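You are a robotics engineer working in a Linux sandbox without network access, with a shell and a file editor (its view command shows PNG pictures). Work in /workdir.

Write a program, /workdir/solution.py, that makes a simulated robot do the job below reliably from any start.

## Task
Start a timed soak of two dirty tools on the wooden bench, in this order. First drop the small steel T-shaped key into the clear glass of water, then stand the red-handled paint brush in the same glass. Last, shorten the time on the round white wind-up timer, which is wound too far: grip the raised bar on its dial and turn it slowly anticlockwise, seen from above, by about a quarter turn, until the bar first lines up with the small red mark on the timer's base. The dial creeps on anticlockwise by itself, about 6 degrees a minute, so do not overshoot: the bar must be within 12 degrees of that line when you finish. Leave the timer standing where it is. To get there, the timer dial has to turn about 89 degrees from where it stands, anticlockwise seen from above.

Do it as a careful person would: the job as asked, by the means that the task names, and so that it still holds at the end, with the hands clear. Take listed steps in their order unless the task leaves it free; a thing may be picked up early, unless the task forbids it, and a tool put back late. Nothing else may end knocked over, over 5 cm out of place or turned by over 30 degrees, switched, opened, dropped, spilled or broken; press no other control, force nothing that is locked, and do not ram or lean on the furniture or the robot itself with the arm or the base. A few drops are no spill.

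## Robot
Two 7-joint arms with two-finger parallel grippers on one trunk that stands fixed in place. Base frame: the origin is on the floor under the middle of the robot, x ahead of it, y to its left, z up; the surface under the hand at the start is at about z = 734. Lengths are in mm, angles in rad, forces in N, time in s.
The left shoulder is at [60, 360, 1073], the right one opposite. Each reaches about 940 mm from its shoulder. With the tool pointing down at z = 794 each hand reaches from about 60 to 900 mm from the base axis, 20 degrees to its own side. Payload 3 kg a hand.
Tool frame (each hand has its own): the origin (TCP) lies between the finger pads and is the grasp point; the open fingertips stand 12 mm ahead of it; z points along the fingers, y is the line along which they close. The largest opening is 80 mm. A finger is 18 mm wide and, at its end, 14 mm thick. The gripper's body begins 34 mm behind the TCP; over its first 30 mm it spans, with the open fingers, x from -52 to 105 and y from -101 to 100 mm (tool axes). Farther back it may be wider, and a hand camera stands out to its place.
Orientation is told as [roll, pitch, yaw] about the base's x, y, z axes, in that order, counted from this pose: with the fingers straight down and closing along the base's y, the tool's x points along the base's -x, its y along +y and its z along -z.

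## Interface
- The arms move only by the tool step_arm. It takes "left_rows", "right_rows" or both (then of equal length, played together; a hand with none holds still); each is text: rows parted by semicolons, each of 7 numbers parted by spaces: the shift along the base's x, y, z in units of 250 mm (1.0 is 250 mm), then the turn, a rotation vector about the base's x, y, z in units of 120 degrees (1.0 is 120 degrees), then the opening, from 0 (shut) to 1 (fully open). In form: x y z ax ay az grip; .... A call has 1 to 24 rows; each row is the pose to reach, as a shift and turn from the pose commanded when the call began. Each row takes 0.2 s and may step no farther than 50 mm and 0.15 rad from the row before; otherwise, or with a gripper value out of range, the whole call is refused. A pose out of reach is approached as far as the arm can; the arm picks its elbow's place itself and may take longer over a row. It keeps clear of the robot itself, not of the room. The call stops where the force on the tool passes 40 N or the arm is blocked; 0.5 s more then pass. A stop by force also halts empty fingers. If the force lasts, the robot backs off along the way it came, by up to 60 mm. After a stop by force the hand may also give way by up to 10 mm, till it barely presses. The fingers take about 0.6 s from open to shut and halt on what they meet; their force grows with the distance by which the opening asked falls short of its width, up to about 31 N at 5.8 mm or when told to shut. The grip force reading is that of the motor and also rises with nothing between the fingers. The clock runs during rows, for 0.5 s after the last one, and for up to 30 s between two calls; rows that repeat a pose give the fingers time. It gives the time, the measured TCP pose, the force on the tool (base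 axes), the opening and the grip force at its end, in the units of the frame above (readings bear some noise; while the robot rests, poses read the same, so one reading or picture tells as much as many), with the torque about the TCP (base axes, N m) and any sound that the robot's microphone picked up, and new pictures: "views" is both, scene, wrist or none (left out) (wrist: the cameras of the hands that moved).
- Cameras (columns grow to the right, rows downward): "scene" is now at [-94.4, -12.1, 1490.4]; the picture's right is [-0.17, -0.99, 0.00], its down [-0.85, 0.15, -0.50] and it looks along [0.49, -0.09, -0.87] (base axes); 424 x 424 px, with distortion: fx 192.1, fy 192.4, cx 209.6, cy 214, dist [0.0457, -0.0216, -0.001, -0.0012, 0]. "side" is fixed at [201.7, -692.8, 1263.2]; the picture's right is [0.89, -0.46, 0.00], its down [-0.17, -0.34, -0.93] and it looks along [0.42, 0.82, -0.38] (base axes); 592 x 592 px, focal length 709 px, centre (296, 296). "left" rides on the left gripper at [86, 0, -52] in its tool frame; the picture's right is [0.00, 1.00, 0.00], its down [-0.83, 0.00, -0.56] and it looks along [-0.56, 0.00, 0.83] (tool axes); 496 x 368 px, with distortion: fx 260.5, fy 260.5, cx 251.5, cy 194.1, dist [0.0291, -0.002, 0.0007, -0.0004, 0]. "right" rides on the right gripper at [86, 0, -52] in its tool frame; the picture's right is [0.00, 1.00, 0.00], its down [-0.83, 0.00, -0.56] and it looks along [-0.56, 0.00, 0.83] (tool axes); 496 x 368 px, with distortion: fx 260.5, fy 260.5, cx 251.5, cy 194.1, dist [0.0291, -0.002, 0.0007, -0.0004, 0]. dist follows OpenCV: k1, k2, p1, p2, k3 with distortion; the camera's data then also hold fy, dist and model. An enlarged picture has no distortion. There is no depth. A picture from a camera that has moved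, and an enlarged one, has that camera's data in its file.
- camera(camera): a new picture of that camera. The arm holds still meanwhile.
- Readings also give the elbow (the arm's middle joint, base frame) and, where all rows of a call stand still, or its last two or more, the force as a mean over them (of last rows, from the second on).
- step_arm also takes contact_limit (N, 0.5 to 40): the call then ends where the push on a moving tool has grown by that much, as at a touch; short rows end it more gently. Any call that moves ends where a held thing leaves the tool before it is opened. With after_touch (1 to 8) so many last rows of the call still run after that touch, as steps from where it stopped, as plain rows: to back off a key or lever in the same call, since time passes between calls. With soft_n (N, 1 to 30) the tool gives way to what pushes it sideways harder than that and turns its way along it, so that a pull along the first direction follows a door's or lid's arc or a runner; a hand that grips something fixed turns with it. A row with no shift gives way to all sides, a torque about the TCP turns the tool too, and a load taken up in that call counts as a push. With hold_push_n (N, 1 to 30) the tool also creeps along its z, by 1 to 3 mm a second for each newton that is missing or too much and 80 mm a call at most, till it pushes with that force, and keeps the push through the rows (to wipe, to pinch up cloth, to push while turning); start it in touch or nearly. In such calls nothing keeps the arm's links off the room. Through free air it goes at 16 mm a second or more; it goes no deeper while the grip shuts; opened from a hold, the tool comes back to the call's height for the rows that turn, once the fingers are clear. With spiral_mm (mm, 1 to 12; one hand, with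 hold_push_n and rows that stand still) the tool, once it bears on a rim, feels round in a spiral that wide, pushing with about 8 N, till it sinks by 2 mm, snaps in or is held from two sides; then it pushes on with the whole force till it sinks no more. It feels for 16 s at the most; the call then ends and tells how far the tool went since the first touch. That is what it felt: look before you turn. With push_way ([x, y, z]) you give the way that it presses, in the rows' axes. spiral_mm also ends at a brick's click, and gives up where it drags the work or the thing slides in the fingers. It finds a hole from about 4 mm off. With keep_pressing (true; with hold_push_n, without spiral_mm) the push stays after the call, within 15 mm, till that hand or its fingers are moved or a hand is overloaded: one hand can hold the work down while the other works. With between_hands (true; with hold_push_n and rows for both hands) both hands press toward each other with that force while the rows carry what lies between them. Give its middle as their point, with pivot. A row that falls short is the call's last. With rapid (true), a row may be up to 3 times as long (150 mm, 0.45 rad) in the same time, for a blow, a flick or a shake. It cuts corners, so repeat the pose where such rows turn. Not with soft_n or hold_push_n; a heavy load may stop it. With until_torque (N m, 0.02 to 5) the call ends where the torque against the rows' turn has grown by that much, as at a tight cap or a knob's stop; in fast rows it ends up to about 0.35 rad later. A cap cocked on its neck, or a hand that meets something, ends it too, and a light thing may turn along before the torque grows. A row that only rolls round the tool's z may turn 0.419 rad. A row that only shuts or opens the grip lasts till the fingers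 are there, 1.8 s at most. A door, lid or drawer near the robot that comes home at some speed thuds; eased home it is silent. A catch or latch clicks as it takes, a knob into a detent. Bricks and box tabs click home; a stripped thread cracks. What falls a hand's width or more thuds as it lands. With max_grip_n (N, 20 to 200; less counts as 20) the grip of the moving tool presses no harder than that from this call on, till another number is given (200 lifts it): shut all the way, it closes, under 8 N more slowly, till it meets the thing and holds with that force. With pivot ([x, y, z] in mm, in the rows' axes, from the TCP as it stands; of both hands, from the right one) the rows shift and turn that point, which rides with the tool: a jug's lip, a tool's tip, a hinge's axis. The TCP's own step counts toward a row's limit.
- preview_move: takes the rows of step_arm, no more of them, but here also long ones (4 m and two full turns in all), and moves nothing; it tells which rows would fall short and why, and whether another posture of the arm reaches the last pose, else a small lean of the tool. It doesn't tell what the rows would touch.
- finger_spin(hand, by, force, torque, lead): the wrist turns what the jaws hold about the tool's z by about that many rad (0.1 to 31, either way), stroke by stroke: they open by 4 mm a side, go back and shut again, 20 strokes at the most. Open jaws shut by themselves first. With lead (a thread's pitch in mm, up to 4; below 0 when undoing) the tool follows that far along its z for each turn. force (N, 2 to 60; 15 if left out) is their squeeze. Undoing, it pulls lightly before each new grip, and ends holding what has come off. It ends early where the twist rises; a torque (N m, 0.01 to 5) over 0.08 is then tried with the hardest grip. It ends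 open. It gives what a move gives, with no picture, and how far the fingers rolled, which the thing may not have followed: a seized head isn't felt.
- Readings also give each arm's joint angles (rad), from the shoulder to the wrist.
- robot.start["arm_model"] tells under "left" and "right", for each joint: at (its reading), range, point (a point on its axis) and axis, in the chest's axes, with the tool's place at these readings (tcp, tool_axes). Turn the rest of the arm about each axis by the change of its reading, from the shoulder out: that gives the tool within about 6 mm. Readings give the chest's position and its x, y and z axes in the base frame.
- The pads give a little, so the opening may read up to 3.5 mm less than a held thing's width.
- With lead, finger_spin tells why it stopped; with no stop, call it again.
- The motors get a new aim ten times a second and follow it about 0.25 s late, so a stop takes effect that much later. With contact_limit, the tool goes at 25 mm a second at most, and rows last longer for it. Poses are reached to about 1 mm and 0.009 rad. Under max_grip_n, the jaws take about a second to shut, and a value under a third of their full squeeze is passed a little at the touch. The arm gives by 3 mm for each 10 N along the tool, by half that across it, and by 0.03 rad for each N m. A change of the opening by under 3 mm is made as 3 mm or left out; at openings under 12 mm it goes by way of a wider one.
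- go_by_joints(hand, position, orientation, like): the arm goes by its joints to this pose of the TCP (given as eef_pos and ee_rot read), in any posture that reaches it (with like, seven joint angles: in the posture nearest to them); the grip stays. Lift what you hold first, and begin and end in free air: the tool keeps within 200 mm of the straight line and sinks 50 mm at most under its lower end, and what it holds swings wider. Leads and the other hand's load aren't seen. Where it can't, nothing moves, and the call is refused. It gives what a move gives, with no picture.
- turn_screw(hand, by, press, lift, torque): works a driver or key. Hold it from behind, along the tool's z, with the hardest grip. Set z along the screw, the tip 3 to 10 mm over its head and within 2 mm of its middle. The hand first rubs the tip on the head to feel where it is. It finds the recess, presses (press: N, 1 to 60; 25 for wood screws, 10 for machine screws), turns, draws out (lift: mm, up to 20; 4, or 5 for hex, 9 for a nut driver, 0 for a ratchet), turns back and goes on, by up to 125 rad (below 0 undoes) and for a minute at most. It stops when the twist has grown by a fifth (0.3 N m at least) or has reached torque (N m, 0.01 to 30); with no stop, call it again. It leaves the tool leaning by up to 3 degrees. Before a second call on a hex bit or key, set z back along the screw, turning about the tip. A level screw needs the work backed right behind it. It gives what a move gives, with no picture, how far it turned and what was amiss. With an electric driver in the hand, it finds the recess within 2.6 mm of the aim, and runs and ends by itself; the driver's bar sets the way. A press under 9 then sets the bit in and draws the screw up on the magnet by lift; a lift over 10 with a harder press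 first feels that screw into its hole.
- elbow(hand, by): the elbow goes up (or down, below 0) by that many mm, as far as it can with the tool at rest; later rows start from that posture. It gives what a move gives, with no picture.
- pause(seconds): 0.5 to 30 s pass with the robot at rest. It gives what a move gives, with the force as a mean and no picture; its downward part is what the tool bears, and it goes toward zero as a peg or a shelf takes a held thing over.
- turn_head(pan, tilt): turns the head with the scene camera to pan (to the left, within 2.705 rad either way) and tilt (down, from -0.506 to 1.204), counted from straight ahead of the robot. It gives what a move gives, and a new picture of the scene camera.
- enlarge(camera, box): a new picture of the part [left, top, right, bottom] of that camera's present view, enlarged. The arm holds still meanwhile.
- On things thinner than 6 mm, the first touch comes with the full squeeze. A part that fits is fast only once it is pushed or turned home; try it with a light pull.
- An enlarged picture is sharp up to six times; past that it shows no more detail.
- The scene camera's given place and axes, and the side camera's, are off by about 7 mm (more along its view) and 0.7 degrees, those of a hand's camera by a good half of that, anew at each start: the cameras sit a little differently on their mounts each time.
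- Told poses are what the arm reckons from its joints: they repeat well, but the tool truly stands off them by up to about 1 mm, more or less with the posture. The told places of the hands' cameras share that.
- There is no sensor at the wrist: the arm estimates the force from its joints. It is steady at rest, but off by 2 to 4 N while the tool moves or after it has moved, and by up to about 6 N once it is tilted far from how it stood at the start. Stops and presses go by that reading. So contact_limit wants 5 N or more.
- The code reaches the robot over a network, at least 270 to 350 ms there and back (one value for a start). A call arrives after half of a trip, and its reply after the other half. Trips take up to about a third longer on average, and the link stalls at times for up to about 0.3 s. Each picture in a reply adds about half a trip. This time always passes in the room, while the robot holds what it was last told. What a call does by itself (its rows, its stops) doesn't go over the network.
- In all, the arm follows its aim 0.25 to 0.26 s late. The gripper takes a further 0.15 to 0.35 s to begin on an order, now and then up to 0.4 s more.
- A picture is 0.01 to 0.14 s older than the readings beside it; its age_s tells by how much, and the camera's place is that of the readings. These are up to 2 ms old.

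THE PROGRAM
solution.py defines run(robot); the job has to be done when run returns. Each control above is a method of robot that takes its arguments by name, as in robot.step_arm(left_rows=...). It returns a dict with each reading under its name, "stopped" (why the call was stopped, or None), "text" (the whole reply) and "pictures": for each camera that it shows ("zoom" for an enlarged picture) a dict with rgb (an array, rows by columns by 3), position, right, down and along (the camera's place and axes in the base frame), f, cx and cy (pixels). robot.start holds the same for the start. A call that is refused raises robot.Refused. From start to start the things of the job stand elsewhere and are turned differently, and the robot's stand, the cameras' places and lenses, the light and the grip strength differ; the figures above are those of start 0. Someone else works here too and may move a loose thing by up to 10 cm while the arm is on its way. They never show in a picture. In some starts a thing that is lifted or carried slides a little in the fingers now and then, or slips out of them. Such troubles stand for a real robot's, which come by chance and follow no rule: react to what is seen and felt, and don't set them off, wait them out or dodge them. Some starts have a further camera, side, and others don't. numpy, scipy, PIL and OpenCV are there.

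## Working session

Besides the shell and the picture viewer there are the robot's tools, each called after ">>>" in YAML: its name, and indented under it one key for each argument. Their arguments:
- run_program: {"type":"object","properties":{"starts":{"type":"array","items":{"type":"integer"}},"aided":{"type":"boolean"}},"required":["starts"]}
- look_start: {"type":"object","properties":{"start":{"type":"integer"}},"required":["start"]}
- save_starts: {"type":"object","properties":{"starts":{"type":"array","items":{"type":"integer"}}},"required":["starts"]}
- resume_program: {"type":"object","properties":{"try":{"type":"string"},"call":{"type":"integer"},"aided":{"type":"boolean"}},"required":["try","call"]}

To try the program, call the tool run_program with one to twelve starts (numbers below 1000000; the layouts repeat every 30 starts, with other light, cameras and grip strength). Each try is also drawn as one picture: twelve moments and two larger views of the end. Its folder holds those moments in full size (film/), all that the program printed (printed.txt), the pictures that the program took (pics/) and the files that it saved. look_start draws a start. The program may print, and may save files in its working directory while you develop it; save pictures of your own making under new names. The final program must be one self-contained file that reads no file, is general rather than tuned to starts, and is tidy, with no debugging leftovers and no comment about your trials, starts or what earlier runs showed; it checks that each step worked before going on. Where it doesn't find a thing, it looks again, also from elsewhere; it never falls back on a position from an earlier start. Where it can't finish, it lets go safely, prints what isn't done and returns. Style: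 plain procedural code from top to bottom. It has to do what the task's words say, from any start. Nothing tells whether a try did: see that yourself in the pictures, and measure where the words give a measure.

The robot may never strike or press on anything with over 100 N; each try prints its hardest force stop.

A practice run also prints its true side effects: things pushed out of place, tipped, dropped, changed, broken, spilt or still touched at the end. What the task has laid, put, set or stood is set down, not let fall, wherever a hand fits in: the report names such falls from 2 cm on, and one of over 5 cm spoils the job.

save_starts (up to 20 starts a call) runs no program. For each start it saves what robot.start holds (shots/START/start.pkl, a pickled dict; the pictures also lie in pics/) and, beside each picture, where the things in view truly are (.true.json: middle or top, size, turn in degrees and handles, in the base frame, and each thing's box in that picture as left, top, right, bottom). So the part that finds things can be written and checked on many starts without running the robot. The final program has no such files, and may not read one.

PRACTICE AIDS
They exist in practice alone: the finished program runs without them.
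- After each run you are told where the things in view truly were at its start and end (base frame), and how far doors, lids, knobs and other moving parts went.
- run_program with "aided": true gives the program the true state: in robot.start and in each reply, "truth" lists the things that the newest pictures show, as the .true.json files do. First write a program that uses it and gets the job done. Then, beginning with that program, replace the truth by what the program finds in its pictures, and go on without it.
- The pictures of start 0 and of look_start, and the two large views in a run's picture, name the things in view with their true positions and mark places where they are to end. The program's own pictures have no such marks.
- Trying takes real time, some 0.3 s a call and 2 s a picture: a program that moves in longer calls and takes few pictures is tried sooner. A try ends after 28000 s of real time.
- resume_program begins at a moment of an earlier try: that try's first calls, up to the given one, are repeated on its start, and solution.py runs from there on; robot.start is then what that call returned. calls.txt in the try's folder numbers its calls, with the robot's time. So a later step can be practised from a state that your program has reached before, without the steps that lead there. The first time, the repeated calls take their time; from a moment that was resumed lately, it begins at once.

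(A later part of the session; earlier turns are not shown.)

View /workdir/runs/032_start1030/film.png

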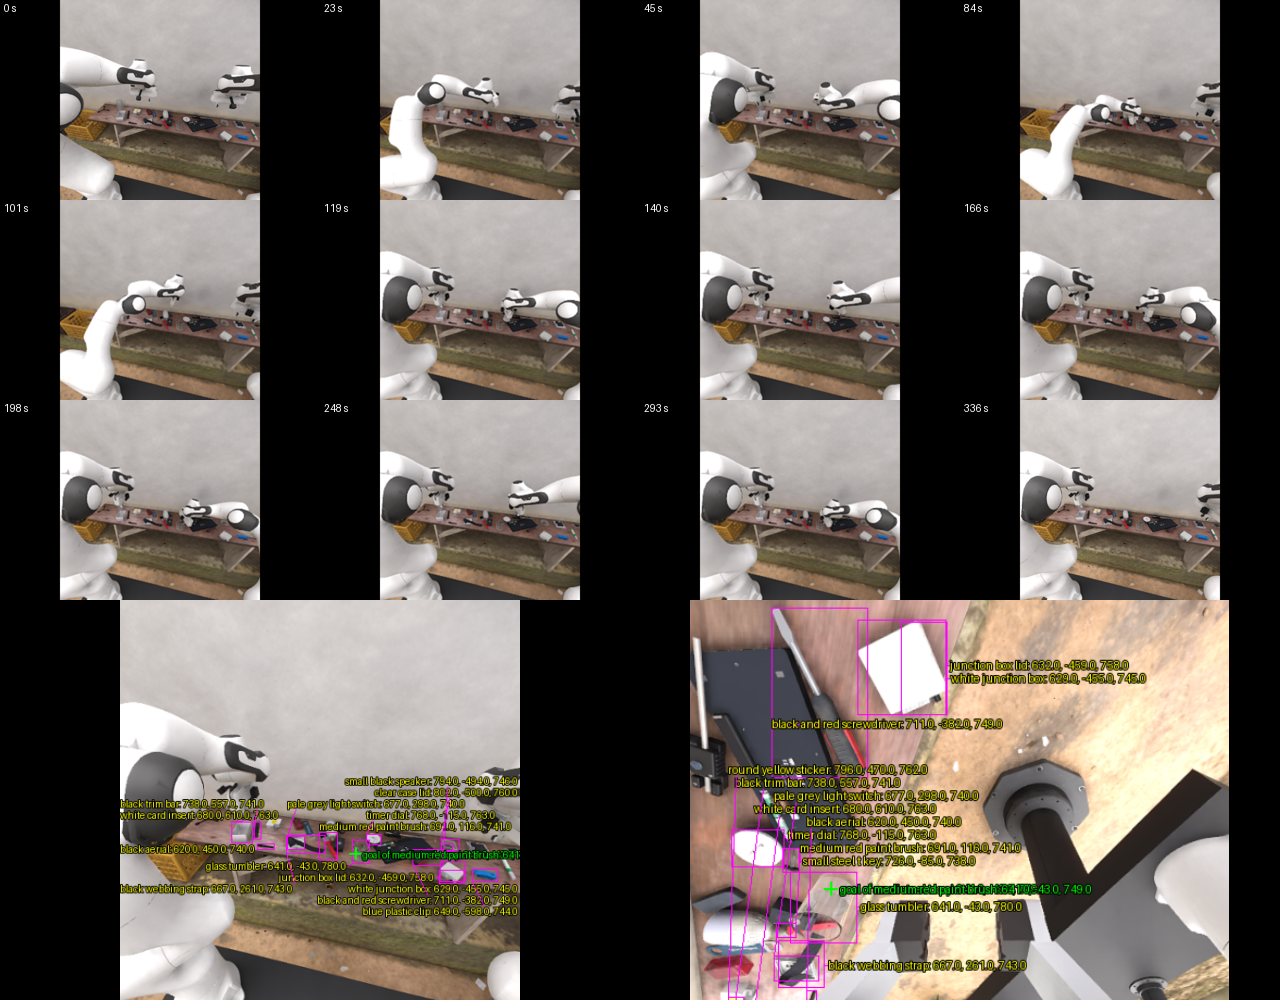

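```bash
cd /workdir && cat src/a_head.py src/b_move.py src/f_plan.py
```

```text
"""Drop the key into the glass, stand the brush in it, and turn the timer's bar to its red mark."""
import contextlib
import itertools

import cv2
import numpy as np
from scipy import ndimage as ndi
from scipy.optimize import least_squares
from scipy.spatial.transform import Rotation as Rot

HANDS = ("right", "left")
SIDE = {"right": -1, "left": 1}
UP = np.array([0.0, 0.0, 1.0])
FINGERS_DOWN = np.diag([-1.0, 1.0, -1.0])
BENCH_Z = 734.0
FIRST_LOOK_Y = 15.0                        # the search starts on the bench straight ahead
TRAVEL = 230.0                             # height over the bench at which a hand clears everything
CARRY = 300.0                              # the same for a hand from which the brush may hang
PAD_MIDDLE = np.array([-1.5, 45.9, 3.0])   # middle of an open finger's pad as its camera sees it, in tool axes
CAMERA_AT, CAMERA_SLANT = np.array([86.0, 0.0, -52.0]), np.radians(34)
CAMERA_AXES = np.array([[0, -0.829, -0.559], [1, 0, 0], [0, -0.559, 0.829]])
UPPER_ARM, FOREARM, WRIST_OFFSET, WRIST_TO_TCP = 326.0, 393.0, 88.0, 207.0
GLASS_RADIUS, GLASS_HEIGHT = 40.0, 92.0
DIAL_RADIUS, DIAL_TOP, BAR_TOP, MARK_TOP = 36.0, 32.5, 38.0, 24.5
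BRUSH_LENGTH, HANDLE_LENGTH, HANDLE_HALF_THICK = 196.0, 128.0, 4.5
HANDLE_HALF_WIDTH = np.array([[0, 5, 10, 15, 20, 30, 40, 50, 70, 90, 100, 110, 115, 120, 128],   # from the handle's tip
                              [1, 4, 6.3, 8, 9, 10, 10.3, 10, 8.5, 7, 7.5, 10, 14.5, 18.5, 19]])


LOG, NOTES = [], []  # DEV
def note(*a): NOTES.append(" ".join((np.array2string(x, precision=0, suppress_small=True, separator=",").replace(".", "").replace(" ", "") if isinstance(x, np.ndarray) else str(x)) for x in a if not (isinstance(x, str) and x == "")))  # DEV
class Unfinished(Exception):
    """A step of the job could not be done."""


def heading(angle):
    return np.stack([np.cos(angle), np.sin(angle), np.zeros_like(angle)], -1)


def wrapped(angle, period=2 * np.pi):
    return (angle + period / 2) % period - period / 2


def unit(vector):
    return vector / np.linalg.norm(vector, axis=-1, keepdims=True)


def combinations(*choices):
    return np.array(list(itertools.product(*choices)), float).T


# Moving the arms

def tool_axes(yaw, pitch=0.0, roll=0.0):
    """Fingers down, then pitched away from the camera's side, then turned to the yaw."""
    angles = np.stack(np.broadcast_arrays(roll, -pitch, yaw), -1)
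    return Rot.from_euler("xyz", angles).as_matrix() @ FINGERS_DOWN


def pose(job, hand):
    turn = Rot.from_euler("xyz", job["reading"][hand + "_ee_rot"]).as_matrix()
    return np.array(job["reading"][hand + "_eef_pos"], float), turn @ FINGERS_DOWN


def shoulder(hand):
    return np.array([60.0, 360.0 * SIDE[hand], 1073.0])


def width(job, hand):
    return job["reading"][hand + "_gripper_width"]


def swing_twist(hand, axes):
    """The tool's lean, and its turn about itself counted within the range of the wrist."""
    normal = np.cross(-UP, axes[:, 2])
    swing = normal / max(np.linalg.norm(normal), 1e-9) * np.arctan2(np.linalg.norm(normal), -axes[2, 2])
    rest = Rot.from_rotvec(-swing).as_matrix() @ axes @ FINGERS_DOWN
    middle = -SIDE[hand] * np.radians(80)
    return np.array([swing[0], swing[1], middle + wrapped(np.arctan2(rest[1, 0], rest[0, 0]) - middle)])


def path_through(hand, poses, step, turn):
    """Poses no more than step (mm) and turn (rad) apart, from the first of the given ones through the others."""
    path = []
    for (p0, axes0), (p1, axes1) in zip(poses, poses[1:]):
        a0, a1 = swing_twist(hand, axes0), swing_twist(hand, axes1)
        count = int(max(1, np.ceil(np.linalg.norm(p1 - p0) / step), np.ceil(np.linalg.norm(a1 - a0) / turn)))
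        for share in np.arange(1, count + 1) / count:
            a = a0 + share * (a1 - a0)
            path.append((p0 + share * (p1 - p0), Rot.from_rotvec([a[0], a[1], 0]).as_matrix() @ tool_axes(a[2])))
    return path


def rows_for(job, hand, path):
    p0, axes0 = pose(job, hand)
    grip = job["opening"][hand] / 80
    rows = [[*(p - p0) / 250, *Rot.from_matrix(axes @ axes0.T).as_rotvec() / np.radians(120), grip] for p, axes in path]
    return {hand + "_rows": ";".join(" ".join(f"{value:.5f}" for value in row) for row in rows)}


def move(job, hand, *poses, step=45.0, turn=0.125, **options):
    """Moves the hand through the poses; tells whether it got there."""
    while poses:
        path = path_through(hand, [pose(job, hand), *poses], step, turn)
        path, poses = path[:22], path[22:]
        job["reading"] = job["robot"].step_arm(**rows_for(job, hand, path), **options)
        p, axes = pose(job, hand)
        if job["reading"]["stopped"] or np.linalg.norm(p - path[-1][0]) > 20 or np.abs(axes - path[-1][1]).max() > 0.15:
            return False
    return True


def set_grip(job, hand, opening, **options):
    job["opening"][hand] = float(opening)
    move(job, hand, pose(job, hand), **options)


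def raised(job, place, height=TRAVEL):
    """The pose straight above a pose, at least at that height over the bench."""
    p, axes = place
    return np.array([p[0], p[1], max(p[2], job["z"] + height)]), axes


def unwind(job, hand):
    """Turns a wrist that has flipped over back to its usual posture, high over the bench."""
    joints = job["reading"][hand + "_joint angles"]
    if joints[5] < 0 and abs(joints[4]) > 1.5:
        p, axes = raised(job, pose(job, hand), CARRY)
        move(job, hand, (p, axes))
        note("UNWIND")  # DEV
        position = [float(job["wall"][1] - 240), float(p[1]), float(job["z"] + CARRY + 20)]
        with contextlib.suppress(job["robot"].Refused):
            job["reading"] = job["robot"].go_by_joints(hand=hand, position=position, like=job["posture"][hand],
                                                       orientation=[0.0, 0.0, -0.8 * SIDE[hand]])


def park(job, hand):
    unwind(job, hand)
    p, axes = pose(job, hand)
    rest = np.array([job["wall"][1] - 340, 450 * SIDE[hand], job["z"] + 320])
    if np.linalg.norm(p - rest) > 10:
        twist = SIDE[hand] * np.clip(SIDE[hand] * swing_twist(hand, axes)[2], -2.6, 0)
        move(job, hand, raised(job, (p, axes)), (rest, tool_axes(twist)))


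def make_way(job, hand):
    """Gets the other hand out of the way, and this one ready to move."""
    park(job, HANDS[hand == "right"])
    unwind(job, hand)


def travel(job, hand, place, **options):
    """Takes the hand to a pose by way of a safe height."""
    make_way(job, hand)
    return move(job, hand, raised(job, pose(job, hand)), raised(job, place), place, **options)


# Planning where a hand fits

def block(low, high, step, far_low=None, far_high=None):
    """Points on a box's surface; with far_low and far_high, its end of least z has other x and y bounds."""
    low, high = np.array(low, float), np.array(high, float)
    shares = combinations(*[np.linspace(0, 1, int(n) + 1) for n in np.ceil((high - low) / step)]).T
    shares = shares[((shares == 0) | (shares == 1)).any(1)]
    points = low + shares * (high - low)
    if far_low is not None:
        far = np.array(far_low) + shares[:, :2] * (np.array(far_high) - far_low)
        points[:, :2] += (far - points[:, :2]) * (1 - shares[:, 2:])
    return points


def body_points():
    """The outside of a gripper's body, its camera and the wrist, in tool axes."""
    camera = block([-12.5] * 3, [12.5] * 3, 9) @ CAMERA_AXES.T + [93, 0, -64]
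    wrist = [radius * heading(np.arange(16) * np.pi / 8) + [0, 0, z]
             for radius, z in ((45, -108), (45, -140), (50, -180), (55, -220), (55, -260))]
    return np.vstack([block([-19, -103, -100], [19, 101, -34], [10, 8, 11], [-30, -103], [30, 101]),
                      block([-52, -17, -81], [-29, 17, -44], 9), camera, np.linspace([30, 0, -89], [82, 0, -68], 8), *wrist,
                      block([-8, -111, -125], [8, -100, -80], 16), block([-62, 20, -140], [20, 88, -112], 28)])


def finger_points(openings):
    """The outside of the two fingers at each of the openings, in tool axes."""
    one = np.vstack([block([-9, 0, -6], [9, 14, 11], [4.5, 5, 6]),
                     block([-10.5, 4, -23], [10.5, 14, -6], [5.3, 5, 6], [-10.5, 10], [10.5, 25]),
                     block([-10.5, 10, -34], [10.5, 25, -23], 11)]) + np.multiply.outer(openings, [0, 0.5, 0])[:, None]
    return np.concatenate([one, one * [1, -1, 1]], 1)


def placed(points, places, axes):
    return (points @ axes.swapaxes(-1, -2) + places[..., None, :]).astype(np.float32)


def room_from_things(job, points):
    low, distances = job["obstacles"]
    cells = np.round((points - np.float32([*low, job["z"]])) / 1.5).astype(np.int32)
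    inside = np.clip(cells, 0, np.array(distances.shape, np.int32) - 1)
    return (distances[inside[..., 0], inside[..., 1], inside[..., 2]] + np.abs(cells - inside).max(-1) * 1.5).min(-1)


def room_from_glass(job, points):
    """The gap to the glass and to the handle that sticks out of it, taken as upright columns."""
    room = np.inf
    for x, y, top, radius in [(*job["glass"], job["z"] + GLASS_HEIGHT, GLASS_RADIUS), *job["handle"]]:
        out, over = np.hypot(points[..., 0] - x, points[..., 1] - y) - radius, points[..., 2] - top
        room = np.minimum(room, np.hypot(np.maximum(out, 0), np.maximum(over, 0)) + np.minimum(np.maximum(out, over), 0))
    return room.min(-1)


def room_from_wall(job, points):
    return job["wall"][1] - 3 - (points[..., :2] @ job["wall"][0]).max(-1)


def room_for_hand(job, places, axes, openings):
    """The least gap (mm) between the hand and its surroundings at each of the poses."""
    body, gaps = body_points(), []
    for part in np.array_split(np.arange(len(places)), 1 + len(places) // 200):
        trunk = placed(body, places[part], axes[part])
        both = np.concatenate([trunk, placed(finger_points(openings[part]), places[part], axes[part])], 1)
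        gaps.append(np.min([room_from_things(job, both), room_from_glass(job, both) - 2.5, room_from_wall(job, both),
                            trunk[..., 2].min(1) - job["z"]], 0))
    return np.concatenate(gaps)


def reach_to_spare(hand, places, axes):
    """Roughly how far (mm) the poses lie within the arm's reach and the range of its wrist."""
    along = axes[..., 2]
    to_wrist = places - WRIST_TO_TCP * along - shoulder(hand)
    across = unit(to_wrist - (to_wrist * along).sum(-1, keepdims=True) * along)
    turn = SIDE[hand] * np.arctan2((across * axes[..., 1]).sum(-1), -(across * axes[..., 0]).sum(-1))
    slack = UPPER_ARM + FOREARM - 7 - np.linalg.norm(to_wrist - WRIST_OFFSET * across, axis=-1)
    return np.minimum(slack, 150 * (np.abs(wrapped(turn - 0.785 + np.pi)) - 0.33))


def wrist_strain(hand, places, axes):
    """Above zero where the tool comes near to the line of the forearm, so that the wrist may flip over."""
    along = axes[..., 2]
    arm = places - WRIST_TO_TCP * along - shoulder(hand)
    out = unit(arm * [1, 1, 0])
    arm = arm - WRIST_OFFSET * out
    length = np.linalg.norm(arm, axis=-1)
    bend = np.arccos(np.minimum((length ** 2 + FOREARM ** 2 - UPPER_ARM ** 2) / (2 * FOREARM * length), 1))
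    slope = np.arcsin(-arm[..., 2] / length) + bend
    return np.maximum(0.35 + (along * out).sum(-1) * np.sin(slope) + along[..., 2] * np.cos(slope), 0)


def in_reach(job, hand, *poses):
    path = path_through(hand, [pose(job, hand), *poses], 300, 0.7)
    return "short" not in job["robot"].preview_move(**rows_for(job, hand, path[-24:]))["text"]


def angles_between(axes, other):
    return np.arccos(np.clip(((axes * other).sum((-2, -1)) - 1) / 2, -1, 1))


def best_reachable(job, merits, axes, spare, route):
    """The hand and number of the best choice whose route (a list of poses) that hand can follow; merits and spare are by hand."""
    ranks = np.array([merits[hand] + 0.02 * np.minimum(spare[hand], 80) + 3 * np.minimum(spare[hand], 0) for hand in HANDS])
    brought_near = set()
    for _ in range(24):
        which, number = np.unravel_index(ranks.argmax(), ranks.shape)
        hand = HANDS[which]
        if ranks[which, number] < -40:
            break
        make_way(job, hand)
        reachable = in_reach(job, hand, *route(number))
        if not reachable and hand not in brought_near and spare[hand][number] > 20:
            brought_near.add(hand)
            travel(job, hand, route(number)[0])
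            reachable = in_reach(job, hand, *route(number))
            note("near", reachable)  # DEV
        if reachable:
            job["hand"] = hand
            note(hand[0], "m%.0f s%.0f" % (merits[hand][number], spare[hand][number]), "try%d" % _ if _ else "")  # DEV
            return hand, number
        ranks[which, (angles_between(axes, axes[number]) < 0.45) & (spare[hand] < spare[hand][number] + 6)] = -np.inf
    raise Unfinished("no hand can get there")


def tcp_height(pitch):
    """How high the TCP stands over what the fingertips touch."""
    return 12.5 * np.cos(pitch) + 9.3 * np.abs(np.sin(pitch))


def room_from_outline(outline, places, axes, openings):
    """The least gap between the fingertips and the outline of the thing that is to go between them."""
    x, y, z = np.moveaxis((outline - places[:, None]) @ axes, -1, 0)
    out = np.stack([np.abs(x) - 9, np.abs(np.abs(y) - openings[:, None] / 2 - 7) - 7, z - 12])
    return (np.linalg.norm(np.maximum(out, 0), axis=0) + np.minimum(out.max(0), 0)).min(1)


def grasp_choices(job, origin, axis, outline, half_width, alongs, skews, pitches, slacks, lead=0.0):
    """Ways to take a long thing across its axis: their poses, openings and gaps.

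    The fingers come down at a start that lies lead (mm) short of their place.
    """
    along, skew, pitch, left, right = combinations(alongs, np.radians(skews), np.radians(pitches), slacks, slacks)
    yaw = np.arctan2(axis[1], axis[0]) + skew
    span = (half_width(along) + 8 * np.abs(np.sin(skew))) / np.abs(np.cos(skew))
    middles = origin + along[:, None] * axis
    places = middles + heading(yaw + np.pi / 2) * (left - right)[:, None] / 2
    places[:, 2] = np.where(middles[:, 2] < job["z"] + 15, job["z"], middles[:, 2] - 3) + tcp_height(pitch)
    axes, openings = tool_axes(yaw, pitch), 2 * span + left + right
    starts = places - lead * axis * [1, 1, 0]
    room = np.minimum(room_for_hand(job, starts, axes, openings), 1.5 * room_from_outline(outline, starts, axes, openings))
    if lead:
        room = np.minimum(room, room_for_hand(job, places, axes, openings) + 3)
    return {"along": along, "skew": wrapped(skew, np.pi), "pitch": pitch, "yaw": yaw, "middle": middles,
            "start": starts, "place": places, "axes": axes, "opening": openings, "room": room}
```

```bash
cd /workdir && sed -n 1,260p src/g_steps.py
```

```text
# What the three steps share

def look_at(job, hand, point, turn, slant, distance, height):
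    """Points the hand's camera at the point, turned about that much from how it stands, with the TCP at that height at least."""
    make_way(job, hand)
    wanted = swing_twist(hand, pose(job, hand)[1])[2] + turn
    yaws = sorted([wanted, *-SIDE[hand] * np.radians(np.arange(-50, 225, 15))], key=lambda yaw: abs(yaw - wanted))
    for extra, yaw in itertools.product((0, 0.25), yaws):
        p, axes = raised(job, viewpoint(point, yaw, slant + extra, distance, np.radians(-10)), height)
        clear = room_from_wall(job, placed(np.vstack([body_points(), job["load"]]), p, axes)) > 15
        if clear and -1.2 < -SIDE[hand] * yaw < 4.0 and reach_to_spare(hand, p, axes) > 10 and wrist_strain(hand, p, axes) == 0:
            move(job, hand, raised(job, pose(job, hand), height), (p, axes), step=35)
            return


def glance(job, xy):
    """Four new views of a place on the bench, by the hand that works."""
    hand, views = job["hand"], []
    job["opening"][hand] = 80.0
    for corner in ([-45, 65], [45, 65], [45, -65], [-45, -65]):
        look_at(job, hand, np.r_[xy[:2] + corner, job["z"]], 0, np.radians(15), 300, TRAVEL)
        views.append(look(job, hand))
    return views


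def search(job, finder, name, left=None):
    """Finds a thing in the survey, or round the place that it has left; else in new surveys from there and from either side."""
    middle = FIRST_LOOK_Y if left is None else (left[1] + job["glass"][1]) / 2
    for shift in (None, 0, 230, -230):
        if shift is not None:
            survey(job, middle + shift)
            note("SURVEY", name, shift)  # DEV
        views = glance(job, left) if shift is None and left is not None else job["views"]
        grid = bench_grid(job, views, 1.0)
        if shift is not None or left is not None:
            glass = find_glass(job, views, grid)
            note("G", glass if glass is None else glass - job.get("glass", 0), LOG)  # DEV
            if glass is not None:
                job["glass"] = glass
        found = finder(job, views, grid)
        if found is not None:
            return found
    raise Unfinished(f"the {name} was not found")


def locate_glass(job, hand, height):
    """Finds the glass again from above with this hand's camera, from other sides and from higher up if need be."""
    views = []
    for turn, distance in ((0, 150), (0.5, 270), (-1.2, 270), (2.2, 270), (1.2, 270)):
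        look_at(job, hand, np.r_[job["glass"], job["z"] + GLASS_HEIGHT], turn, np.radians(20), distance, height)
        views.append(look(job, hand))
        found = find_glass(job, views, make_grid(job["glass"] - 170, job["glass"] + 170, 1.0))
        note("glass", found if found is None else found - job["glass"], LOG)  # DEV
        if found is not None:
            job["glass"] = found
            return
    raise Unfinished("the glass was not found")


def glass_in_place(job, view):
    """Whether the view shows a good part of the rim where it was seen last."""
    found = find_glass(job, [view], make_grid(job["glass"] - 70, job["glass"] + 70, 1.0), slice(5, 8))
    note("rim", found if found is None else found - job["glass"], LOG)  # DEV
    return found is not None and np.linalg.norm(found - job["glass"]) < 6


def touch_down(job, hand, place, axes):
    """Lowers the hand until it touches or is well below the place; tells whether nothing blocked its way there."""
    ups = [up for up in range(7, -10, -2) if place[2] + up < pose(job, hand)[0][2]]
    move(job, hand, *[(place + up * UP, axes) for up in ups], step=10, contact_limit=6)
    note("touch %.1f" % (pose(job, hand)[0][2] - place[2]), "" if job["reading"]["stopped"] else "none")  # DEV
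    if pose(job, hand)[0][2] < place[2] + 3.2 + 0.5 * len(job["blocked"]):
        return True
    job["blocked"].append((place, axes))
    return False


def holds(job, hand):
    return job["opening"][hand] == 0 and width(job, hand) > 1.2


def choose_grasp(job, choices, merits, liked):
    """The best grasp in reach, and its number; its hand is brought over it, open."""
    starts, places, axes = choices["start"], choices["place"], choices["axes"]
    spare = {hand: np.minimum(*[reach_to_spare(hand, places + up * UP, axes) for up in (0, 200)]) for hand in HANDS}
    for start, turn in job["blocked"]:
        merits = merits - 4 * ((np.linalg.norm(starts - start, axis=1) < 8) & (angles_between(axes, turn) < 0.13))
    merits = {hand: merits + liked.get(hand, 0) - 5 * wrist_strain(hand, places, axes) for hand in HANDS}
    hand, n = best_reachable(job, merits, axes, spare, lambda n: [raised(job, (starts[n], axes[n])), (places[n], axes[n])])
    note(*("%s%.0f" % (k[0], choices[k][n] * (57.3 if k in ("skew", "pitch", "yaw") else 1)) for k in ("along", "skew", "pitch", "yaw", "opening", "room")))  # DEV
    job["opening"][hand] = 80.0
    travel(job, hand, raised(job, (starts[n], axes[n]), 130))
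    return (hand, starts[n], places[n], axes[n], choices["opening"][n]), n


def pick_up(job, grasp, widths, height):
    """Takes hold of a thing from above and lifts the hand to that height; tells whether the thing is in it."""
    hand, start, place, axes, opening = job["grasp"] = grasp
    set_grip(job, hand, opening)
    move(job, hand, (np.r_[start[:2], pose(job, hand)[0][2]], axes))
    for _ in range(3):
        if not touch_down(job, hand, start, axes):
            break
        move(job, hand, (np.r_[place[:2], pose(job, hand)[0][2] + 0.2], axes), step=4)
        level = pose(job, hand)[0][2]
        set_grip(job, hand, 0, max_grip_n=200)
        note("w", width(job, hand), "F%.0f" % job["reading"][hand + "_grip_force"], "up%.1f" % (pose(job, hand)[0][2] - level))  # DEV
        if widths[0] < width(job, hand) < widths[1]:
            break
        rode_over = pose(job, hand)[0][2] > level + 0.7
        set_grip(job, hand, opening)
        if not rode_over:
            break
    move(job, hand, (pose(job, hand)[0] + 30 * UP, axes), step=6)
    move(job, hand, raised(job, pose(job, hand), height if holds(job, hand) else 140), step=25)
    note("" if holds(job, hand) else "EMPTY")  # DEV
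    return holds(job, hand)


def put_back(job):
    """Sets a thing that is still held down where it was taken from."""
    job["load"] = np.zeros((0, 3))
    if job["grasp"] is not None and holds(job, job["grasp"][0]):
        hand, _, place, axes, opening = job["grasp"]
        note("PUT BACK")  # DEV
        make_way(job, hand)
        move(job, hand, raised(job, pose(job, hand), CARRY), raised(job, (place, axes), CARRY), step=25, turn=0.1)
        touch_down(job, hand, place + 6 * UP, axes)
        set_grip(job, hand, opening)
        move(job, hand, raised(job, pose(job, hand)), step=20)
    job["grasp"] = None


# The key

def find_key_anywhere(job, views, grid):
    """The key on the bench, or else in the glass or on top of something low."""
    for height in (4.0, 16.0, 28.0):
        found = find_key(job, views, grid, height)
        if found is not None:
            return found
    return None


def take_key(job, middle, axis, check):
    """Picks up the key across its shank; gives the hand and the key's middle and axis in tool axes, or None."""
    map_obstacles(job, middle[:2], middle + np.arange(-30, 31)[:, None] * axis)
    u, v = np.c_[combinations(range(-30, 24, 3), [-2.6, 2.6]), combinations([24, 30.5], np.linspace(-13, 13, 9))]
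    outline = middle + u[:, None] * axis + v[:, None] * np.cross(UP, axis)
    choices = grasp_choices(job, middle, axis, outline, lambda along: 3.0, alongs=[-8, -2, 4, 10],
                            skews=[*range(-40, 41, 10), *range(140, 221, 10)], pitches=range(-36, 37, 9), slacks=[3, 6])
    merits = ((1 + len(job["blocked"])) * np.minimum(choices["room"], 8)
              - 12 * choices["skew"] ** 2 - 7 * choices["pitch"] ** 2 - 0.1 * np.abs(choices["along"] - 4))
    grasp, n = choose_grasp(job, choices, merits, {job["hand"]: 0.7})
    hand, _, place, axes, _ = grasp
    if check:
        seen = find_key(job, [look(job, hand)], make_grid(middle - 60, middle + 60, 1.0), middle[2] - job["z"])
        note("seen", seen and (seen[0] - middle)[:2], LOG)  # DEV
        if seen is None or np.linalg.norm(seen[0] - middle) > 5 or seen[1] @ axis < 0.99:
            return None
    if not pick_up(job, grasp, (1.2, 9.0), 140):
        return None
    direction = heading(choices["yaw"][n])
    return hand, (middle - place) @ direction * direction @ axes + (middle - place)[2] * axes[2], direction @ axes


def dropping_pose(job, hand, middle, axis):
    """A pose that holds the key aslant, with its lower end inside the rim, and lets the camera see the rim."""
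    turn, pitch = combinations(np.radians(np.arange(-120, 121, 15)), np.radians(np.arange(-45, 1, 5)))
    yaw = swing_twist(hand, pose(job, hand)[1])[2] + turn
    axes = tool_axes(yaw, pitch)
    places = np.r_[job["glass"], job["z"] + GLASS_HEIGHT + 4] - axes @ middle
    body = placed(body_points(), places, axes)
    room = np.min([room_from_glass(job, body), room_from_wall(job, body), room_from_things(job, body),
                   reach_to_spare(hand, places, axes)], 0)
    awkward = np.abs(turn) + 20 * (np.abs(SIDE[hand] * yaw + 1.4) > 2.7) + 30 * wrist_strain(hand, places, axes)
    best = np.argmax(np.minimum(room, 12) - 25 * np.abs(np.abs(axes[:, 2] @ axis) - 0.6) - awkward)
    note("drop", np.degrees([turn[best], pitch[best]]), "r%.0f" % room[best])  # DEV
    return places[best], axes[best]


def drop_key(job, hand, middle, axis):
    """Carries the key to the glass and lets it go once the rim is seen round it."""
    for _ in range(3):
        locate_glass(job, hand, 140)
        if not holds(job, hand):
            return
        place, axes = dropping_pose(job, hand, middle, axis)
        move(job, hand, raised(job, (place, axes), 140), step=20)
        move(job, hand, (place, axes), step=10, contact_limit=6)
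        if holds(job, hand) and np.linalg.norm(pose(job, hand)[0] - place) < 4 and glass_in_place(job, look(job, hand)):
            set_grip(job, hand, 20)
        move(job, hand, raised(job, pose(job, hand), 150), step=20)
        if not holds(job, hand):
            return


def key_in_glass(job, hand):
    """Looks down into the glass for the key."""
    bottom = np.r_[job["glass"], job["z"] + 16]
    job["opening"][hand] = 80.0
    for turn in (0, 0.8):
        look_at(job, hand, bottom, turn, np.radians(5), 230, 150)
        view = look_closely(job, hand, bottom, 60)
        found = find_key(job, [view], make_grid(bottom - 50, bottom + 50, 1.0), 16.0)
        note("in", found and (found[0] - bottom)[:2], LOG)  # DEV
        if found is not None and np.linalg.norm(found[0] - bottom) < 20:
            return True
    return False


def soak_key(job):
    middle = None
    for attempt in range(8):
        middle, axis = search(job, find_key_anywhere, "key", middle)
        note("\nKEY t%.0f" % job["reading"]["t"], middle, LOG)  # DEV
        if np.linalg.norm(middle[:2] - job["glass"]) < 20:
            return
        held = take_key(job, middle, axis, attempt == 0)
        if held is not None:
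            drop_key(job, *held)
            put_back(job)
            if key_in_glass(job, held[0]):
                return
            middle = np.r_[(middle[:2] + job["glass"]) / 2, middle[2]]
    raise Unfinished("the key did not get into the glass")


# The brush

def brush_points(tip, axis, across):
    along, side = combinations(np.arange(0, BRUSH_LENGTH, 1.5), np.linspace(-1, 1, 21))
    return tip + along[:, None] * axis + (side * handle_half_width(along))[:, None] * across


def in_glass(job, brush, height):
    """Whether the bristles end in the glass, below that height over the bench, and the handle sticks out of it."""
    tip, axis, _ = brush
    end = tip + BRUSH_LENGTH * axis - np.r_[job["glass"], job["z"]]
    note(*(("end", end) if axis[2] < -0.5 else ()))  # DEV
    return np.hypot(*end[:2]) < GLASS_RADIUS + 5 and end[2] < height and axis[2] < -0.7


def brush_in_place(job, view, brush):
    """Whether the view shows the handle where it was seen last."""
    seen = fit_brush(job, [view], [brush])
    if seen is None:
        return False
    before, now = [project(view, brush_points(*each)[10:1800:210]) for each in (brush, seen)]
    note("seen %.1f" % np.abs(now - before).max(), LOG)  # DEV
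    return np.abs(now - before).max() < 9


def take_brush(job, brush, attempt):
    """Picks up the brush near its tip, bristles away from the camera; gives the hand and the brush in tool axes, or None."""
    tip, axis, _ = brush
    map_obstacles(job, (tip + 50 * axis)[:2], brush_points(*brush))
    outline = brush_points(*brush).reshape(-1, 21, 3)[:60:2, [0, -1]].reshape(-1, 3)
    choices = grasp_choices(job, tip, axis, outline, handle_half_width, alongs=[24, 27, 30, 34, 40, 48, 56],
                            skews=range(-24, 25, 4), pitches=range(-20, 11, 5), slacks=[2, 4], lead=8.0)
```

```bash
cd /workdir && cat runs/032_start1030/calls.txt | cut -c1-170 | head -150; ls runs/032_start1030
```

```text
1 1.8 s step_arm
2 4.6 s step_arm
3 4.9 s camera
4 8.2 s step_arm
5 8.6 s camera
6 11.7 s step_arm
7 12.1 s camera
8 15.2 s step_arm
9 15.6 s camera
10 18.9 s step_arm
11 19.2 s camera
12 22.6 s step_arm
13 23.0 s camera
14 27.2 s step_arm
15 30.8 s step_arm
16 31.1 s camera
17 34.2 s step_arm
18 34.6 s camera
19 37.6 s step_arm
20 38.0 s camera
21 41.1 s step_arm
22 41.4 s camera
23 44.7 s step_arm
24 45.0 s camera
25 48.3 s step_arm
26 48.7 s camera
27 62.1 s step_arm
28 62.5 s preview_move
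29 68.5 s step_arm
30 71.6 s step_arm
31 71.9 s preview_move
32 73.8 s step_arm
33 74.3 s camera
34 76.6 s step_arm
35 77.7 s step_arm
36 84.3 s step_arm
37 85.3 s step_arm
38 86.8 s step_arm
39 88.2 s step_arm
40 90.2 s step_arm
41 92.7 s step_arm
42 95.0 s step_arm
43 95.3 s camera
44 100.8 s step_arm
45 101.9 s step_arm
46 102.2 s camera
47 104.5 s step_arm
48 104.9 s camera
49 107.1 s step_arm
50 107.4 s camera
51 112.8 s step_arm
52 113.2 s preview_move
53 117.0 s step_arm
54 118.9 s step_arm
55 120.0 s step_arm
56 126.2 s step_arm
57 128.2 s step_arm
58 129.8 s step_arm
59 132.6 s step_arm
60 133.0 s camera
61 135.0 s step_arm
62 135.4 s camera
63 137.4 s step_arm
64 137.8 s camera
65 139.6 s step_arm
66 140.0 s camera
67 142.1 s preview_move
68 148.1 s step_arm
69 151.0 s step_arm
70 151.3 s preview_move
71 153.2 s step_arm
72 154.9 s step_arm
73 156.0 s step_arm
74 162.2 s step_arm
75 164.0 s step_arm
76 165.7 s step_arm
77 168.0 s step_arm
78 168.3 s camera
79 173.8 s step_arm
80 175.9 s step_arm
81 176.2 s camera
82 178.4 s step_arm
83 178.8 s camera
84 181.4 s step_arm
85 181.7 s camera
86 183.8 s preview_move
87 187.3 s step_arm
88 189.0 s step_arm
89 190.3 s step_arm
90 196.6 s step_arm
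91 197.6 s step_arm
92 199.1 s step_arm
93 200.8 s step_arm
94 202.7 s step_arm
95 204.4 s step_arm
96 206.8 s step_arm
97 207.1 s camera
98 209.2 s step_arm
99 209.6 s camera
100 211.8 s step_arm
101 212.2 s camera
102 214.2 s step_arm
103 214.6 s camera
104 216.6 s preview_move
105 219.4 s step_arm
106 221.1 s step_arm
107 222.1 s step_arm
108 228.4 s step_arm
109 229.5 s step_arm
110 231.0 s step_arm
111 232.4 s step_arm
112 234.3 s step_arm
113 236.1 s step_arm
114 238.5 s step_arm
115 238.8 s camera
116 240.9 s step_arm
117 241.3 s camera
118 243.3 s step_arm
119 243.7 s camera
120 245.5 s step_arm
121 245.9 s camera
122 247.9 s preview_move
123 250.5 s step_arm
124 252.4 s step_arm
125 253.4 s step_arm
126 259.7 s step_arm
127 260.8 s step_arm
128 262.2 s step_arm
129 263.7 s step_arm
130 265.6 s step_arm
131 267.2 s step_arm
132 270.3 s step_arm
133 270.6 s camera
134 272.5 s step_arm
135 272.8 s camera
136 275.6 s step_arm
137 276.0 s camera
138 277.8 s step_arm
139 278.2 s camera
140 280.1 s preview_move
141 283.3 s step_arm
142 285.0 s step_arm
143 286.1 s step_arm
144 292.4 s step_arm
145 293.4 s step_arm
146 295.3 s step_arm
147 296.9 s step_arm
148 298.8 s step_arm
149 300.5 s step_arm
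150 302.9 s step_arm
calls.txt
film
film.png
pics
printed.txt
solution.py
```

```bash
cd /workdir && sed -n 260,500p src/g_steps.py; cat src/z_run.py devtail.py build.sh final.sh
```

```text
                            skews=range(-24, 25, 4), pitches=range(-20, 11, 5), slacks=[2, 4], lead=8.0)
    swings = Rot.from_rotvec(choices["skew"][:, None] * UP).as_matrix()
    swung = placed(brush_points(*brush)[::23] - tip - choices["along"][:, None, None] * axis, choices["middle"], swings)
    merits = ((1 + len(job["blocked"])) * np.minimum(choices["room"], 7)
              + 0.15 * np.minimum(room_from_things(job, swung + 8 * UP), 5)
              + np.interp(choices["along"], [24, 30, 40, 56], [-2.5, -1, 0, 0.5])
              - 8 * choices["skew"] ** 2 - 5 * choices["pitch"] ** 2)
    on_timer_side = "left" if job["timer"][1] > job["glass"][1] + 100 else "right"
    grasp, n = choose_grasp(job, choices, merits, {on_timer_side: -6.0 if attempt in (4, 6) else 6.0})
    hand, _, place, axes, _ = grasp
    if attempt == 0 and not brush_in_place(job, look(job, hand), brush):
        return None
    if not pick_up(job, grasp, (6.0, 24.0), CARRY):
        return None
    direction = swings[n] @ axis @ axes
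    gripped = (choices["middle"][n] - place) @ axes * [1, 0, 1]
    held = (gripped - choices["along"][n] * direction, direction, np.array([0.0, 1.0, 0.0]))
    job["load"] = brush_points(*held)[::50]
    return hand, held


def holding_pose(held, bristles, lean_to, lean):
    """The tool pose that puts the end of the bristles there, with the brush leaning that way by that much, flat side down."""
    tip, axis, across = held
    across = unit(across - (across @ axis) * axis)
    down, side = -UP * np.cos(lean) - heading(lean_to) * np.sin(lean), heading(lean_to - np.pi / 2)
    axes = np.stack([down, side, np.cross(down, side)], -1) @ np.stack([axis, across, np.cross(axis, across)])
    return bristles - axes @ (tip + BRUSH_LENGTH * axis), axes


def way_in(job, held, lean_to):
    """The poses that take the bristles from over the rim to the bottom, with the brush leaning more and more."""
    stages = ((GLASS_HEIGHT + 35, 0, 15), (GLASS_HEIGHT + 15, 0, 15), (60, 6, 18), (32, 12, 23), (8, 14, 25))
    return [holding_pose(held, np.r_[job["glass"], job["z"] + up] - back * heading(lean_to), lean_to, np.radians(lean))
            for up, back, lean in stages]


def bring_over_glass(job, hand, held):
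    """Turns the brush upright over the glass; gives the way it is to lean, clear of the timer and the wall, or None."""
    leans = -SIDE[hand] * np.radians(np.arange(105, 421, 15))
    tips = job["glass"] + 90 * heading(leans)[:, :2]
    awkward = np.abs(wrapped(leans + np.radians(118 * SIDE[hand])))
    merits = np.minimum(np.linalg.norm(tips - job["timer"], axis=1), 170) - 25 * awkward
    axes = pose(job, hand)[1]
    for lean_to, nearer in itertools.product(leans[np.argsort(-merits)], (0, 60, 130)):
        poses = way_in(job, held, lean_to)
        spot = poses[0][0] - np.r_[job["wall"][0], 0] * max(0.0, 215 - room_from_wall(job, poses[0][0][None]))
        spot += nearer * unit((shoulder(hand) - spot) * [1, 1, 0])
        route = [(spot, axes), (spot, poses[0][1]), poses[0]]
        room = min(room_from_wall(job, placed(np.vstack([body_points(), [0, 0, 20]]), *place)) for place in poses)
        if room > 30 and reach_to_spare(hand, spot, axes) > 10 and in_reach(job, hand, *route, poses[-1]):
            note("lean %.0f n%d" % (np.degrees(lean_to), nearer))  # DEV
            move(job, hand, *route, step=25, turn=0.1)
            return lean_to
    return None


def watch(job, hand, lean_to, attempt):
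    """This hand's views of the brush over the glass from two sides; it stays at the last."""
    views = []
    job["opening"][hand] = 80.0
    for side in np.radians([170, 120, 145, 95, 65, 200]) + 0.12 * attempt:
        p, axes = viewpoint(np.r_[job["glass"], job["z"] + 150], lean_to - SIDE[hand] * side, np.radians(52), 345)
        if len(views) < 2 and room_from_wall(job, placed(body_points(), p, axes)) > 15 and in_reach(job, hand, (p, axes)):
            note("watch %.0f" % np.degrees(side))  # DEV
            move(job, hand, (p, axes))
            views.append(look(job, hand))
    return views


def see_held_brush(job, hand, held, views):
    """How the brush sits in the hand now, in tool axes; None if it, or the glass under it, is not seen."""
    if not views or not holds(job, hand):
        return None
    p, axes = pose(job, hand)
    turns = [axes @ Rot.from_rotvec([0, angle, 0]).as_matrix() for angle in (0, 0.3, -0.3, 0.7, 1.2)]
    seen = fit_brush(job, views, [(p + turn @ held[0], turn @ held[1], turn @ held[2]) for turn in turns])
    note("held", seen and (seen[0] + BRUSH_LENGTH * seen[1] - p) @ axes - held[0] - BRUSH_LENGTH * held[1], LOG)  # DEV
    rim = np.r_[job["glass"], job["z"] + GLASS_HEIGHT]
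    if seen is None or not glass_in_place(job, look_closely(job, views[-1]["hand"], rim, 60)):
        return None
    return (seen[0] - p) @ axes, seen[1] @ axes, held[2]


def lower_brush(job, hand, held, lean_to, attempt):
    """Lowers the brush into the glass while the other hand watches; tells whether it is seen standing on the bottom."""
    other = HANDS[hand == "right"]
    views = watch(job, other, lean_to, attempt)
    for _ in range(4):
        held = see_held_brush(job, hand, held, views)
        if held is None:
            return False
        poses, (p, axes) = way_in(job, held, lean_to), pose(job, hand)
        if np.linalg.norm((p + axes @ (held[0] + BRUSH_LENGTH * held[1]))[:2] - job["glass"]) > 22:
            move(job, hand, poses[0], step=15, turn=0.08)
            views = [look(job, other)]
            continue
        move(job, hand, *poses[:2], step=10, turn=0.05)
        for _ in range(3):
            level = pose(job, hand)[0][2]
            move(job, hand, *[q for q in poses[2:] if q[0][2] < level - 1], step=8, contact_limit=6)
            p, axes = pose(job, hand)
            note("low %.0f" % (p - poses[-1][0])[2], "" if job["reading"]["stopped"] else "none")  # DEV
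            if not poses[-1][0][2] + 9 < p[2] < level - 3 or not holds(job, hand):
                break
        seen = see_held_brush(job, hand, held, [look(job, other)])
        if seen is not None and in_glass(job, (p + axes @ seen[0], axes @ seen[1], None), 30):
            return True
        move(job, hand, *[q for q in poses[::-1] if q[0][2] > p[2]], step=8)
        views = watch(job, other, lean_to, attempt) if holds(job, hand) else []
    return False


def stand_brush(job, hand, held):
    """Stands the brush in the glass and lets go; gives the brush as it is then seen, or None."""
    for attempt in range(3):
        if holds(job, hand):
            locate_glass(job, hand, CARRY)
        if not holds(job, hand):
            break
        lean_to = bring_over_glass(job, hand, held)
        if lean_to is None:
            break
        if holds(job, hand) and lower_brush(job, hand, held, lean_to, attempt):
            move(job, hand, (pose(job, hand)[0] + UP, pose(job, hand)[1]))
            set_grip(job, hand, 50)
            p, axes = pose(job, hand)
            move(job, hand, (p - 45 * axes[:, 2], axes), raised(job, (p - 45 * axes[:, 2], axes), TRAVEL + 30), step=20)
            down = -(0.83 * UP + 0.56 * heading(lean_to))
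            end = np.r_[job["glass"], job["z"] + 14] - 21 * heading(lean_to)
            expected = (end - BRUSH_LENGTH * down, down, heading(lean_to - np.pi / 2))
            return fit_brush(job, [look(job, each) for each in HANDS], [expected])
    return None


def soak_brush(job):
    left = None
    for attempt in range(8):
        brush = search(job, find_brush, "brush", left)
        note("\nBRUSH t%.0f" % job["reading"]["t"], brush[0], LOG)  # DEV
        left = brush[0] + 60 * brush[1]
        if not in_glass(job, brush, 50):
            held = take_brush(job, brush, attempt)
            brush = held and stand_brush(job, *held)
            put_back(job)
        if brush is not None and in_glass(job, brush, 50):
            job["handle"] = [(*brush[0] + along * brush[1] + 8 * UP, 20) for along in range(0, 100, 15)]
            return
    raise Unfinished("the brush did not get into the glass")


# The timer

def read_timer(job):
    """The directions of the bar and of the red mark."""
    for _ in range(3):
        for turn, slant in ((0, 3), (1.5, 8)):
            point = np.r_[job["timer"], job["z"] + DIAL_TOP]
            job["opening"][job["hand"]] = 80.0
            look_at(job, job["hand"], point, turn, np.radians(slant), 290, TRAVEL)
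            found = read_dial(job, look_closely(job, job["hand"], point, 52), job["timer"])
            note("\nDIAL t%.0f" % job["reading"]["t"], found and found[0], found and np.degrees([found[1], found[2] or 0]))  # DEV
            if found is not None:
                job["timer"], bar, mark = found
                if mark is not None:
                    return bar, mark
        job["timer"] = search(job, find_timer, "timer", job["timer"])
    raise Unfinished("the timer's bar and mark could not be made out")


def turning_poses(job, bar, by):
    """The hand, its opening and the poses with which to turn the bar by that much, or by as much of it as there is room for.

    The bar is held by its sides; by its ends only where the hand does not fit otherwise, and for a short turn.
    """
    disc = (np.arange(DIAL_RADIUS + 1)[:, None, None] * heading(np.arange(0, 6.3, 0.05))).reshape(-1, 3)
    map_obstacles(job, job["timer"], np.r_[job["timer"], job["z"] + BAR_TOP] + disc)
    quarter, pitch, share = combinations(range(4), np.radians([0, -5, 5, -10, 10]), np.linspace(0, 1, 9))
    turn = np.where(quarter % 2, np.clip(by, -0.8, 0.8), by) * share
    axes = tool_axes(bar + quarter * np.pi / 2 + turn, pitch)
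    places = np.c_[np.tile(job["timer"], (len(axes), 1)), job["z"] + DIAL_TOP + tcp_height(pitch)]
    openings = np.where(quarter % 2, 52.0, 22.0)
    room = np.minimum.accumulate(room_for_hand(job, places, axes, openings).reshape(-1, 9), axis=1).ravel()
    merits = 1.5 * np.minimum(room, 8) + 16 * turn / by - 4 * (quarter % 2) - 60 * pitch ** 2 - 100 * (share == 0)
    spare = {hand: np.minimum.accumulate(reach_to_spare(hand, places, axes).reshape(-1, 9), axis=1).ravel() for hand in HANDS}
    poses = list(zip(places, axes))
    merits = {hand: merits + 0.7 * (hand == job["hand"]) for hand in HANDS}
    hand, n = best_reachable(job, merits, axes, spare, lambda n: [raised(job, poses[n - n % 9]), *poses[n - n % 9:n + 1]])
    note("q%d p%.0f sh%.1f r%.0f" % (quarter[n], np.degrees(pitch[n]), share[n], room[n]))  # DEV
    return hand, openings[n], poses[n - n % 9], poses[n]


def turn_bar(job, bar, by, pressed):
    """Grips the bar and turns it slowly. Pressed on the bench, the timer's base stays put; else it turns along."""
    hand, opening, (place, axes), (_, turned) = turning_poses(job, bar, by)
    job["opening"][hand] = opening
    travel(job, hand, raised(job, (place, axes), 130))
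    move(job, hand, (np.r_[place[:2], pose(job, hand)[0][2]], axes))
    if touch_down(job, hand, place - UP, axes):
        move(job, hand, (np.r_[place[:2], pose(job, hand)[0][2] + (0.5 if pressed else 2.0)], axes))
        set_grip(job, hand, 0, max_grip_n=200)
        note("w", width(job, hand))  # DEV
        gripped = opening - 21 < width(job, hand) < opening - 9
        if gripped and pressed:
            move(job, hand, *[pose(job, hand)] * 6, hold_push_n=30, keep_pressing=True, soft_n=3)
            giving = {"soft_n": 3} if opening < 30 else {}
            move(job, hand, (pose(job, hand)[0], turned), turn=0.04, hold_push_n=30, keep_pressing=True, **giving)
            note("T", job["reading"][hand + "_torque"][2], "F", job["reading"][hand + "_contact_force"], job["reading"]["stopped"] or "", "z%.1f" % (pose(job, hand)[0][2] - place[2]))  # DEV
            move(job, hand, *[pose(job, hand)] * 5, hold_push_n=3)
        elif gripped:
            move(job, hand, (pose(job, hand)[0], turned), turn=0.04)
        set_grip(job, hand, opening)
    move(job, hand, (pose(job, hand)[0] + 20 * UP, pose(job, hand)[1]), step=10)
    move(job, hand, raised(job, pose(job, hand)))


def set_timer(job):
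    """Turns the bar to the mark; if the base has slipped round on the way, the timer is put straight again."""
    bar, mark = read_timer(job)
    straight, creep = mark, np.radians(1.5)
    for _ in range(7):
        short, askew = wrapped(mark - bar - np.pi / 4, np.pi) + np.pi / 4, wrapped(mark - straight)
        if abs(short) > np.radians(7):
            turn_bar(job, bar + creep, short - creep - np.radians(3), True)
        elif abs(askew) > np.radians(15):
            turn_bar(job, bar + creep, -askew, False)
        else:
            return
        bar, mark = read_timer(job)
    raise Unfinished("the timer did not come to stand with its bar at the mark")


# The job

def look_round(job):
    """Finds the wall, calibrates the cameras, measures the bench and finds the glass and the timer."""
    views = [make_view(job, hand, job["reading"]["pictures"][hand]) for hand in HANDS]
    for pitch in (0.3, -0.3, None):
        if find_wall(job, views, 4.0):
            break
        if pitch is None:
            raise Unfinished("the bench was not found")
        for hand in HANDS:
            move(job, hand, (pose(job, hand)[0] + [-60, 0, 20], tool_axes(0.0, pitch)))
            views.append(look(job, hand))
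    survey(job, FIRST_LOOK_Y)
    calibrate(job, job["views"])
    measure_bench(job)
    job["glass"] = search(job, find_glass, "glass")
    job["timer"] = search(job, find_timer, "timer")


def run(robot):
    job = {"robot": robot, "reading": robot.start, "z": BENCH_Z,
           "hand": "right",                               # the hand that worked last
           "opening": dict.fromkeys(HANDS, 80.0),
           "posture": {hand: list(robot.start[hand + "_joint angles"]) for hand in HANDS},
           "mount": dict.fromkeys(HANDS, np.zeros(6)),    # how each hand's camera sits off its told place
           "gain": {}, "lens": {},
           "grasp": None,                                 # where the thing in the hand was taken from
           "load": np.zeros((0, 3)),                      # points on the thing in the hand, in tool axes
           "handle": []}                                  # columns under the handle of the brush in the glass
    steps = [(look_round, "look over the bench"), (soak_key, "drop the key into the glass"),
             (soak_brush, "stand the brush in the glass"), (set_timer, "turn the timer's bar to the red mark")]
    try:
        while steps:
            job["blocked"] = []
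            steps[0][0](job)
            steps.pop(0)
    except (Unfinished, robot.Refused) as reason:
        print(f"Not done, as {reason}:", "; ".join(name for _, name in steps))
    put_back(job)
    for hand in HANDS:
        if holds(job, hand):
            set_grip(job, hand, min(width(job, hand) + 15, 80))
        if "wall" in job:
            park(job, hand)




import pickle as _pickle, time as _time, traceback as _tb
class _Proxy:
    def __init__(s, robot):
        s._r = robot; s.start = robot.start; s.Refused = robot.Refused; s.log = [("start", {}, dict(robot.start))]
    def __getattr__(s, name):
        def call(**kw):
            try:
                r = getattr(s._r, name)(**kw)
            except s._r.Refused as e:
                s.log.append((name, kw, "REFUSED " + str(e))); raise
            s.log.append((name, kw, dict(r)))
            return r
        return call
_run = run
def run(robot):
    p = _Proxy(robot)
    try:
        _run(p)
    except Exception:
        print(_tb.format_exc()[-700:])
    finally:
        _pickle.dump(p.log, open("log.pkl", "wb"))
        open("notes.txt", "w").write("; ".join(n for n in NOTES if n) + "\n")
cd /workdir; cat src/*.py devtail.py > solution.py
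cd /workdir; cat src/*.py | grep -v '# DEV' | python3 -c "
import sys
sys.stdout.write(sys.stdin.read().rstrip('\n')+'\n')" > solution.py; python3 lint.py
```

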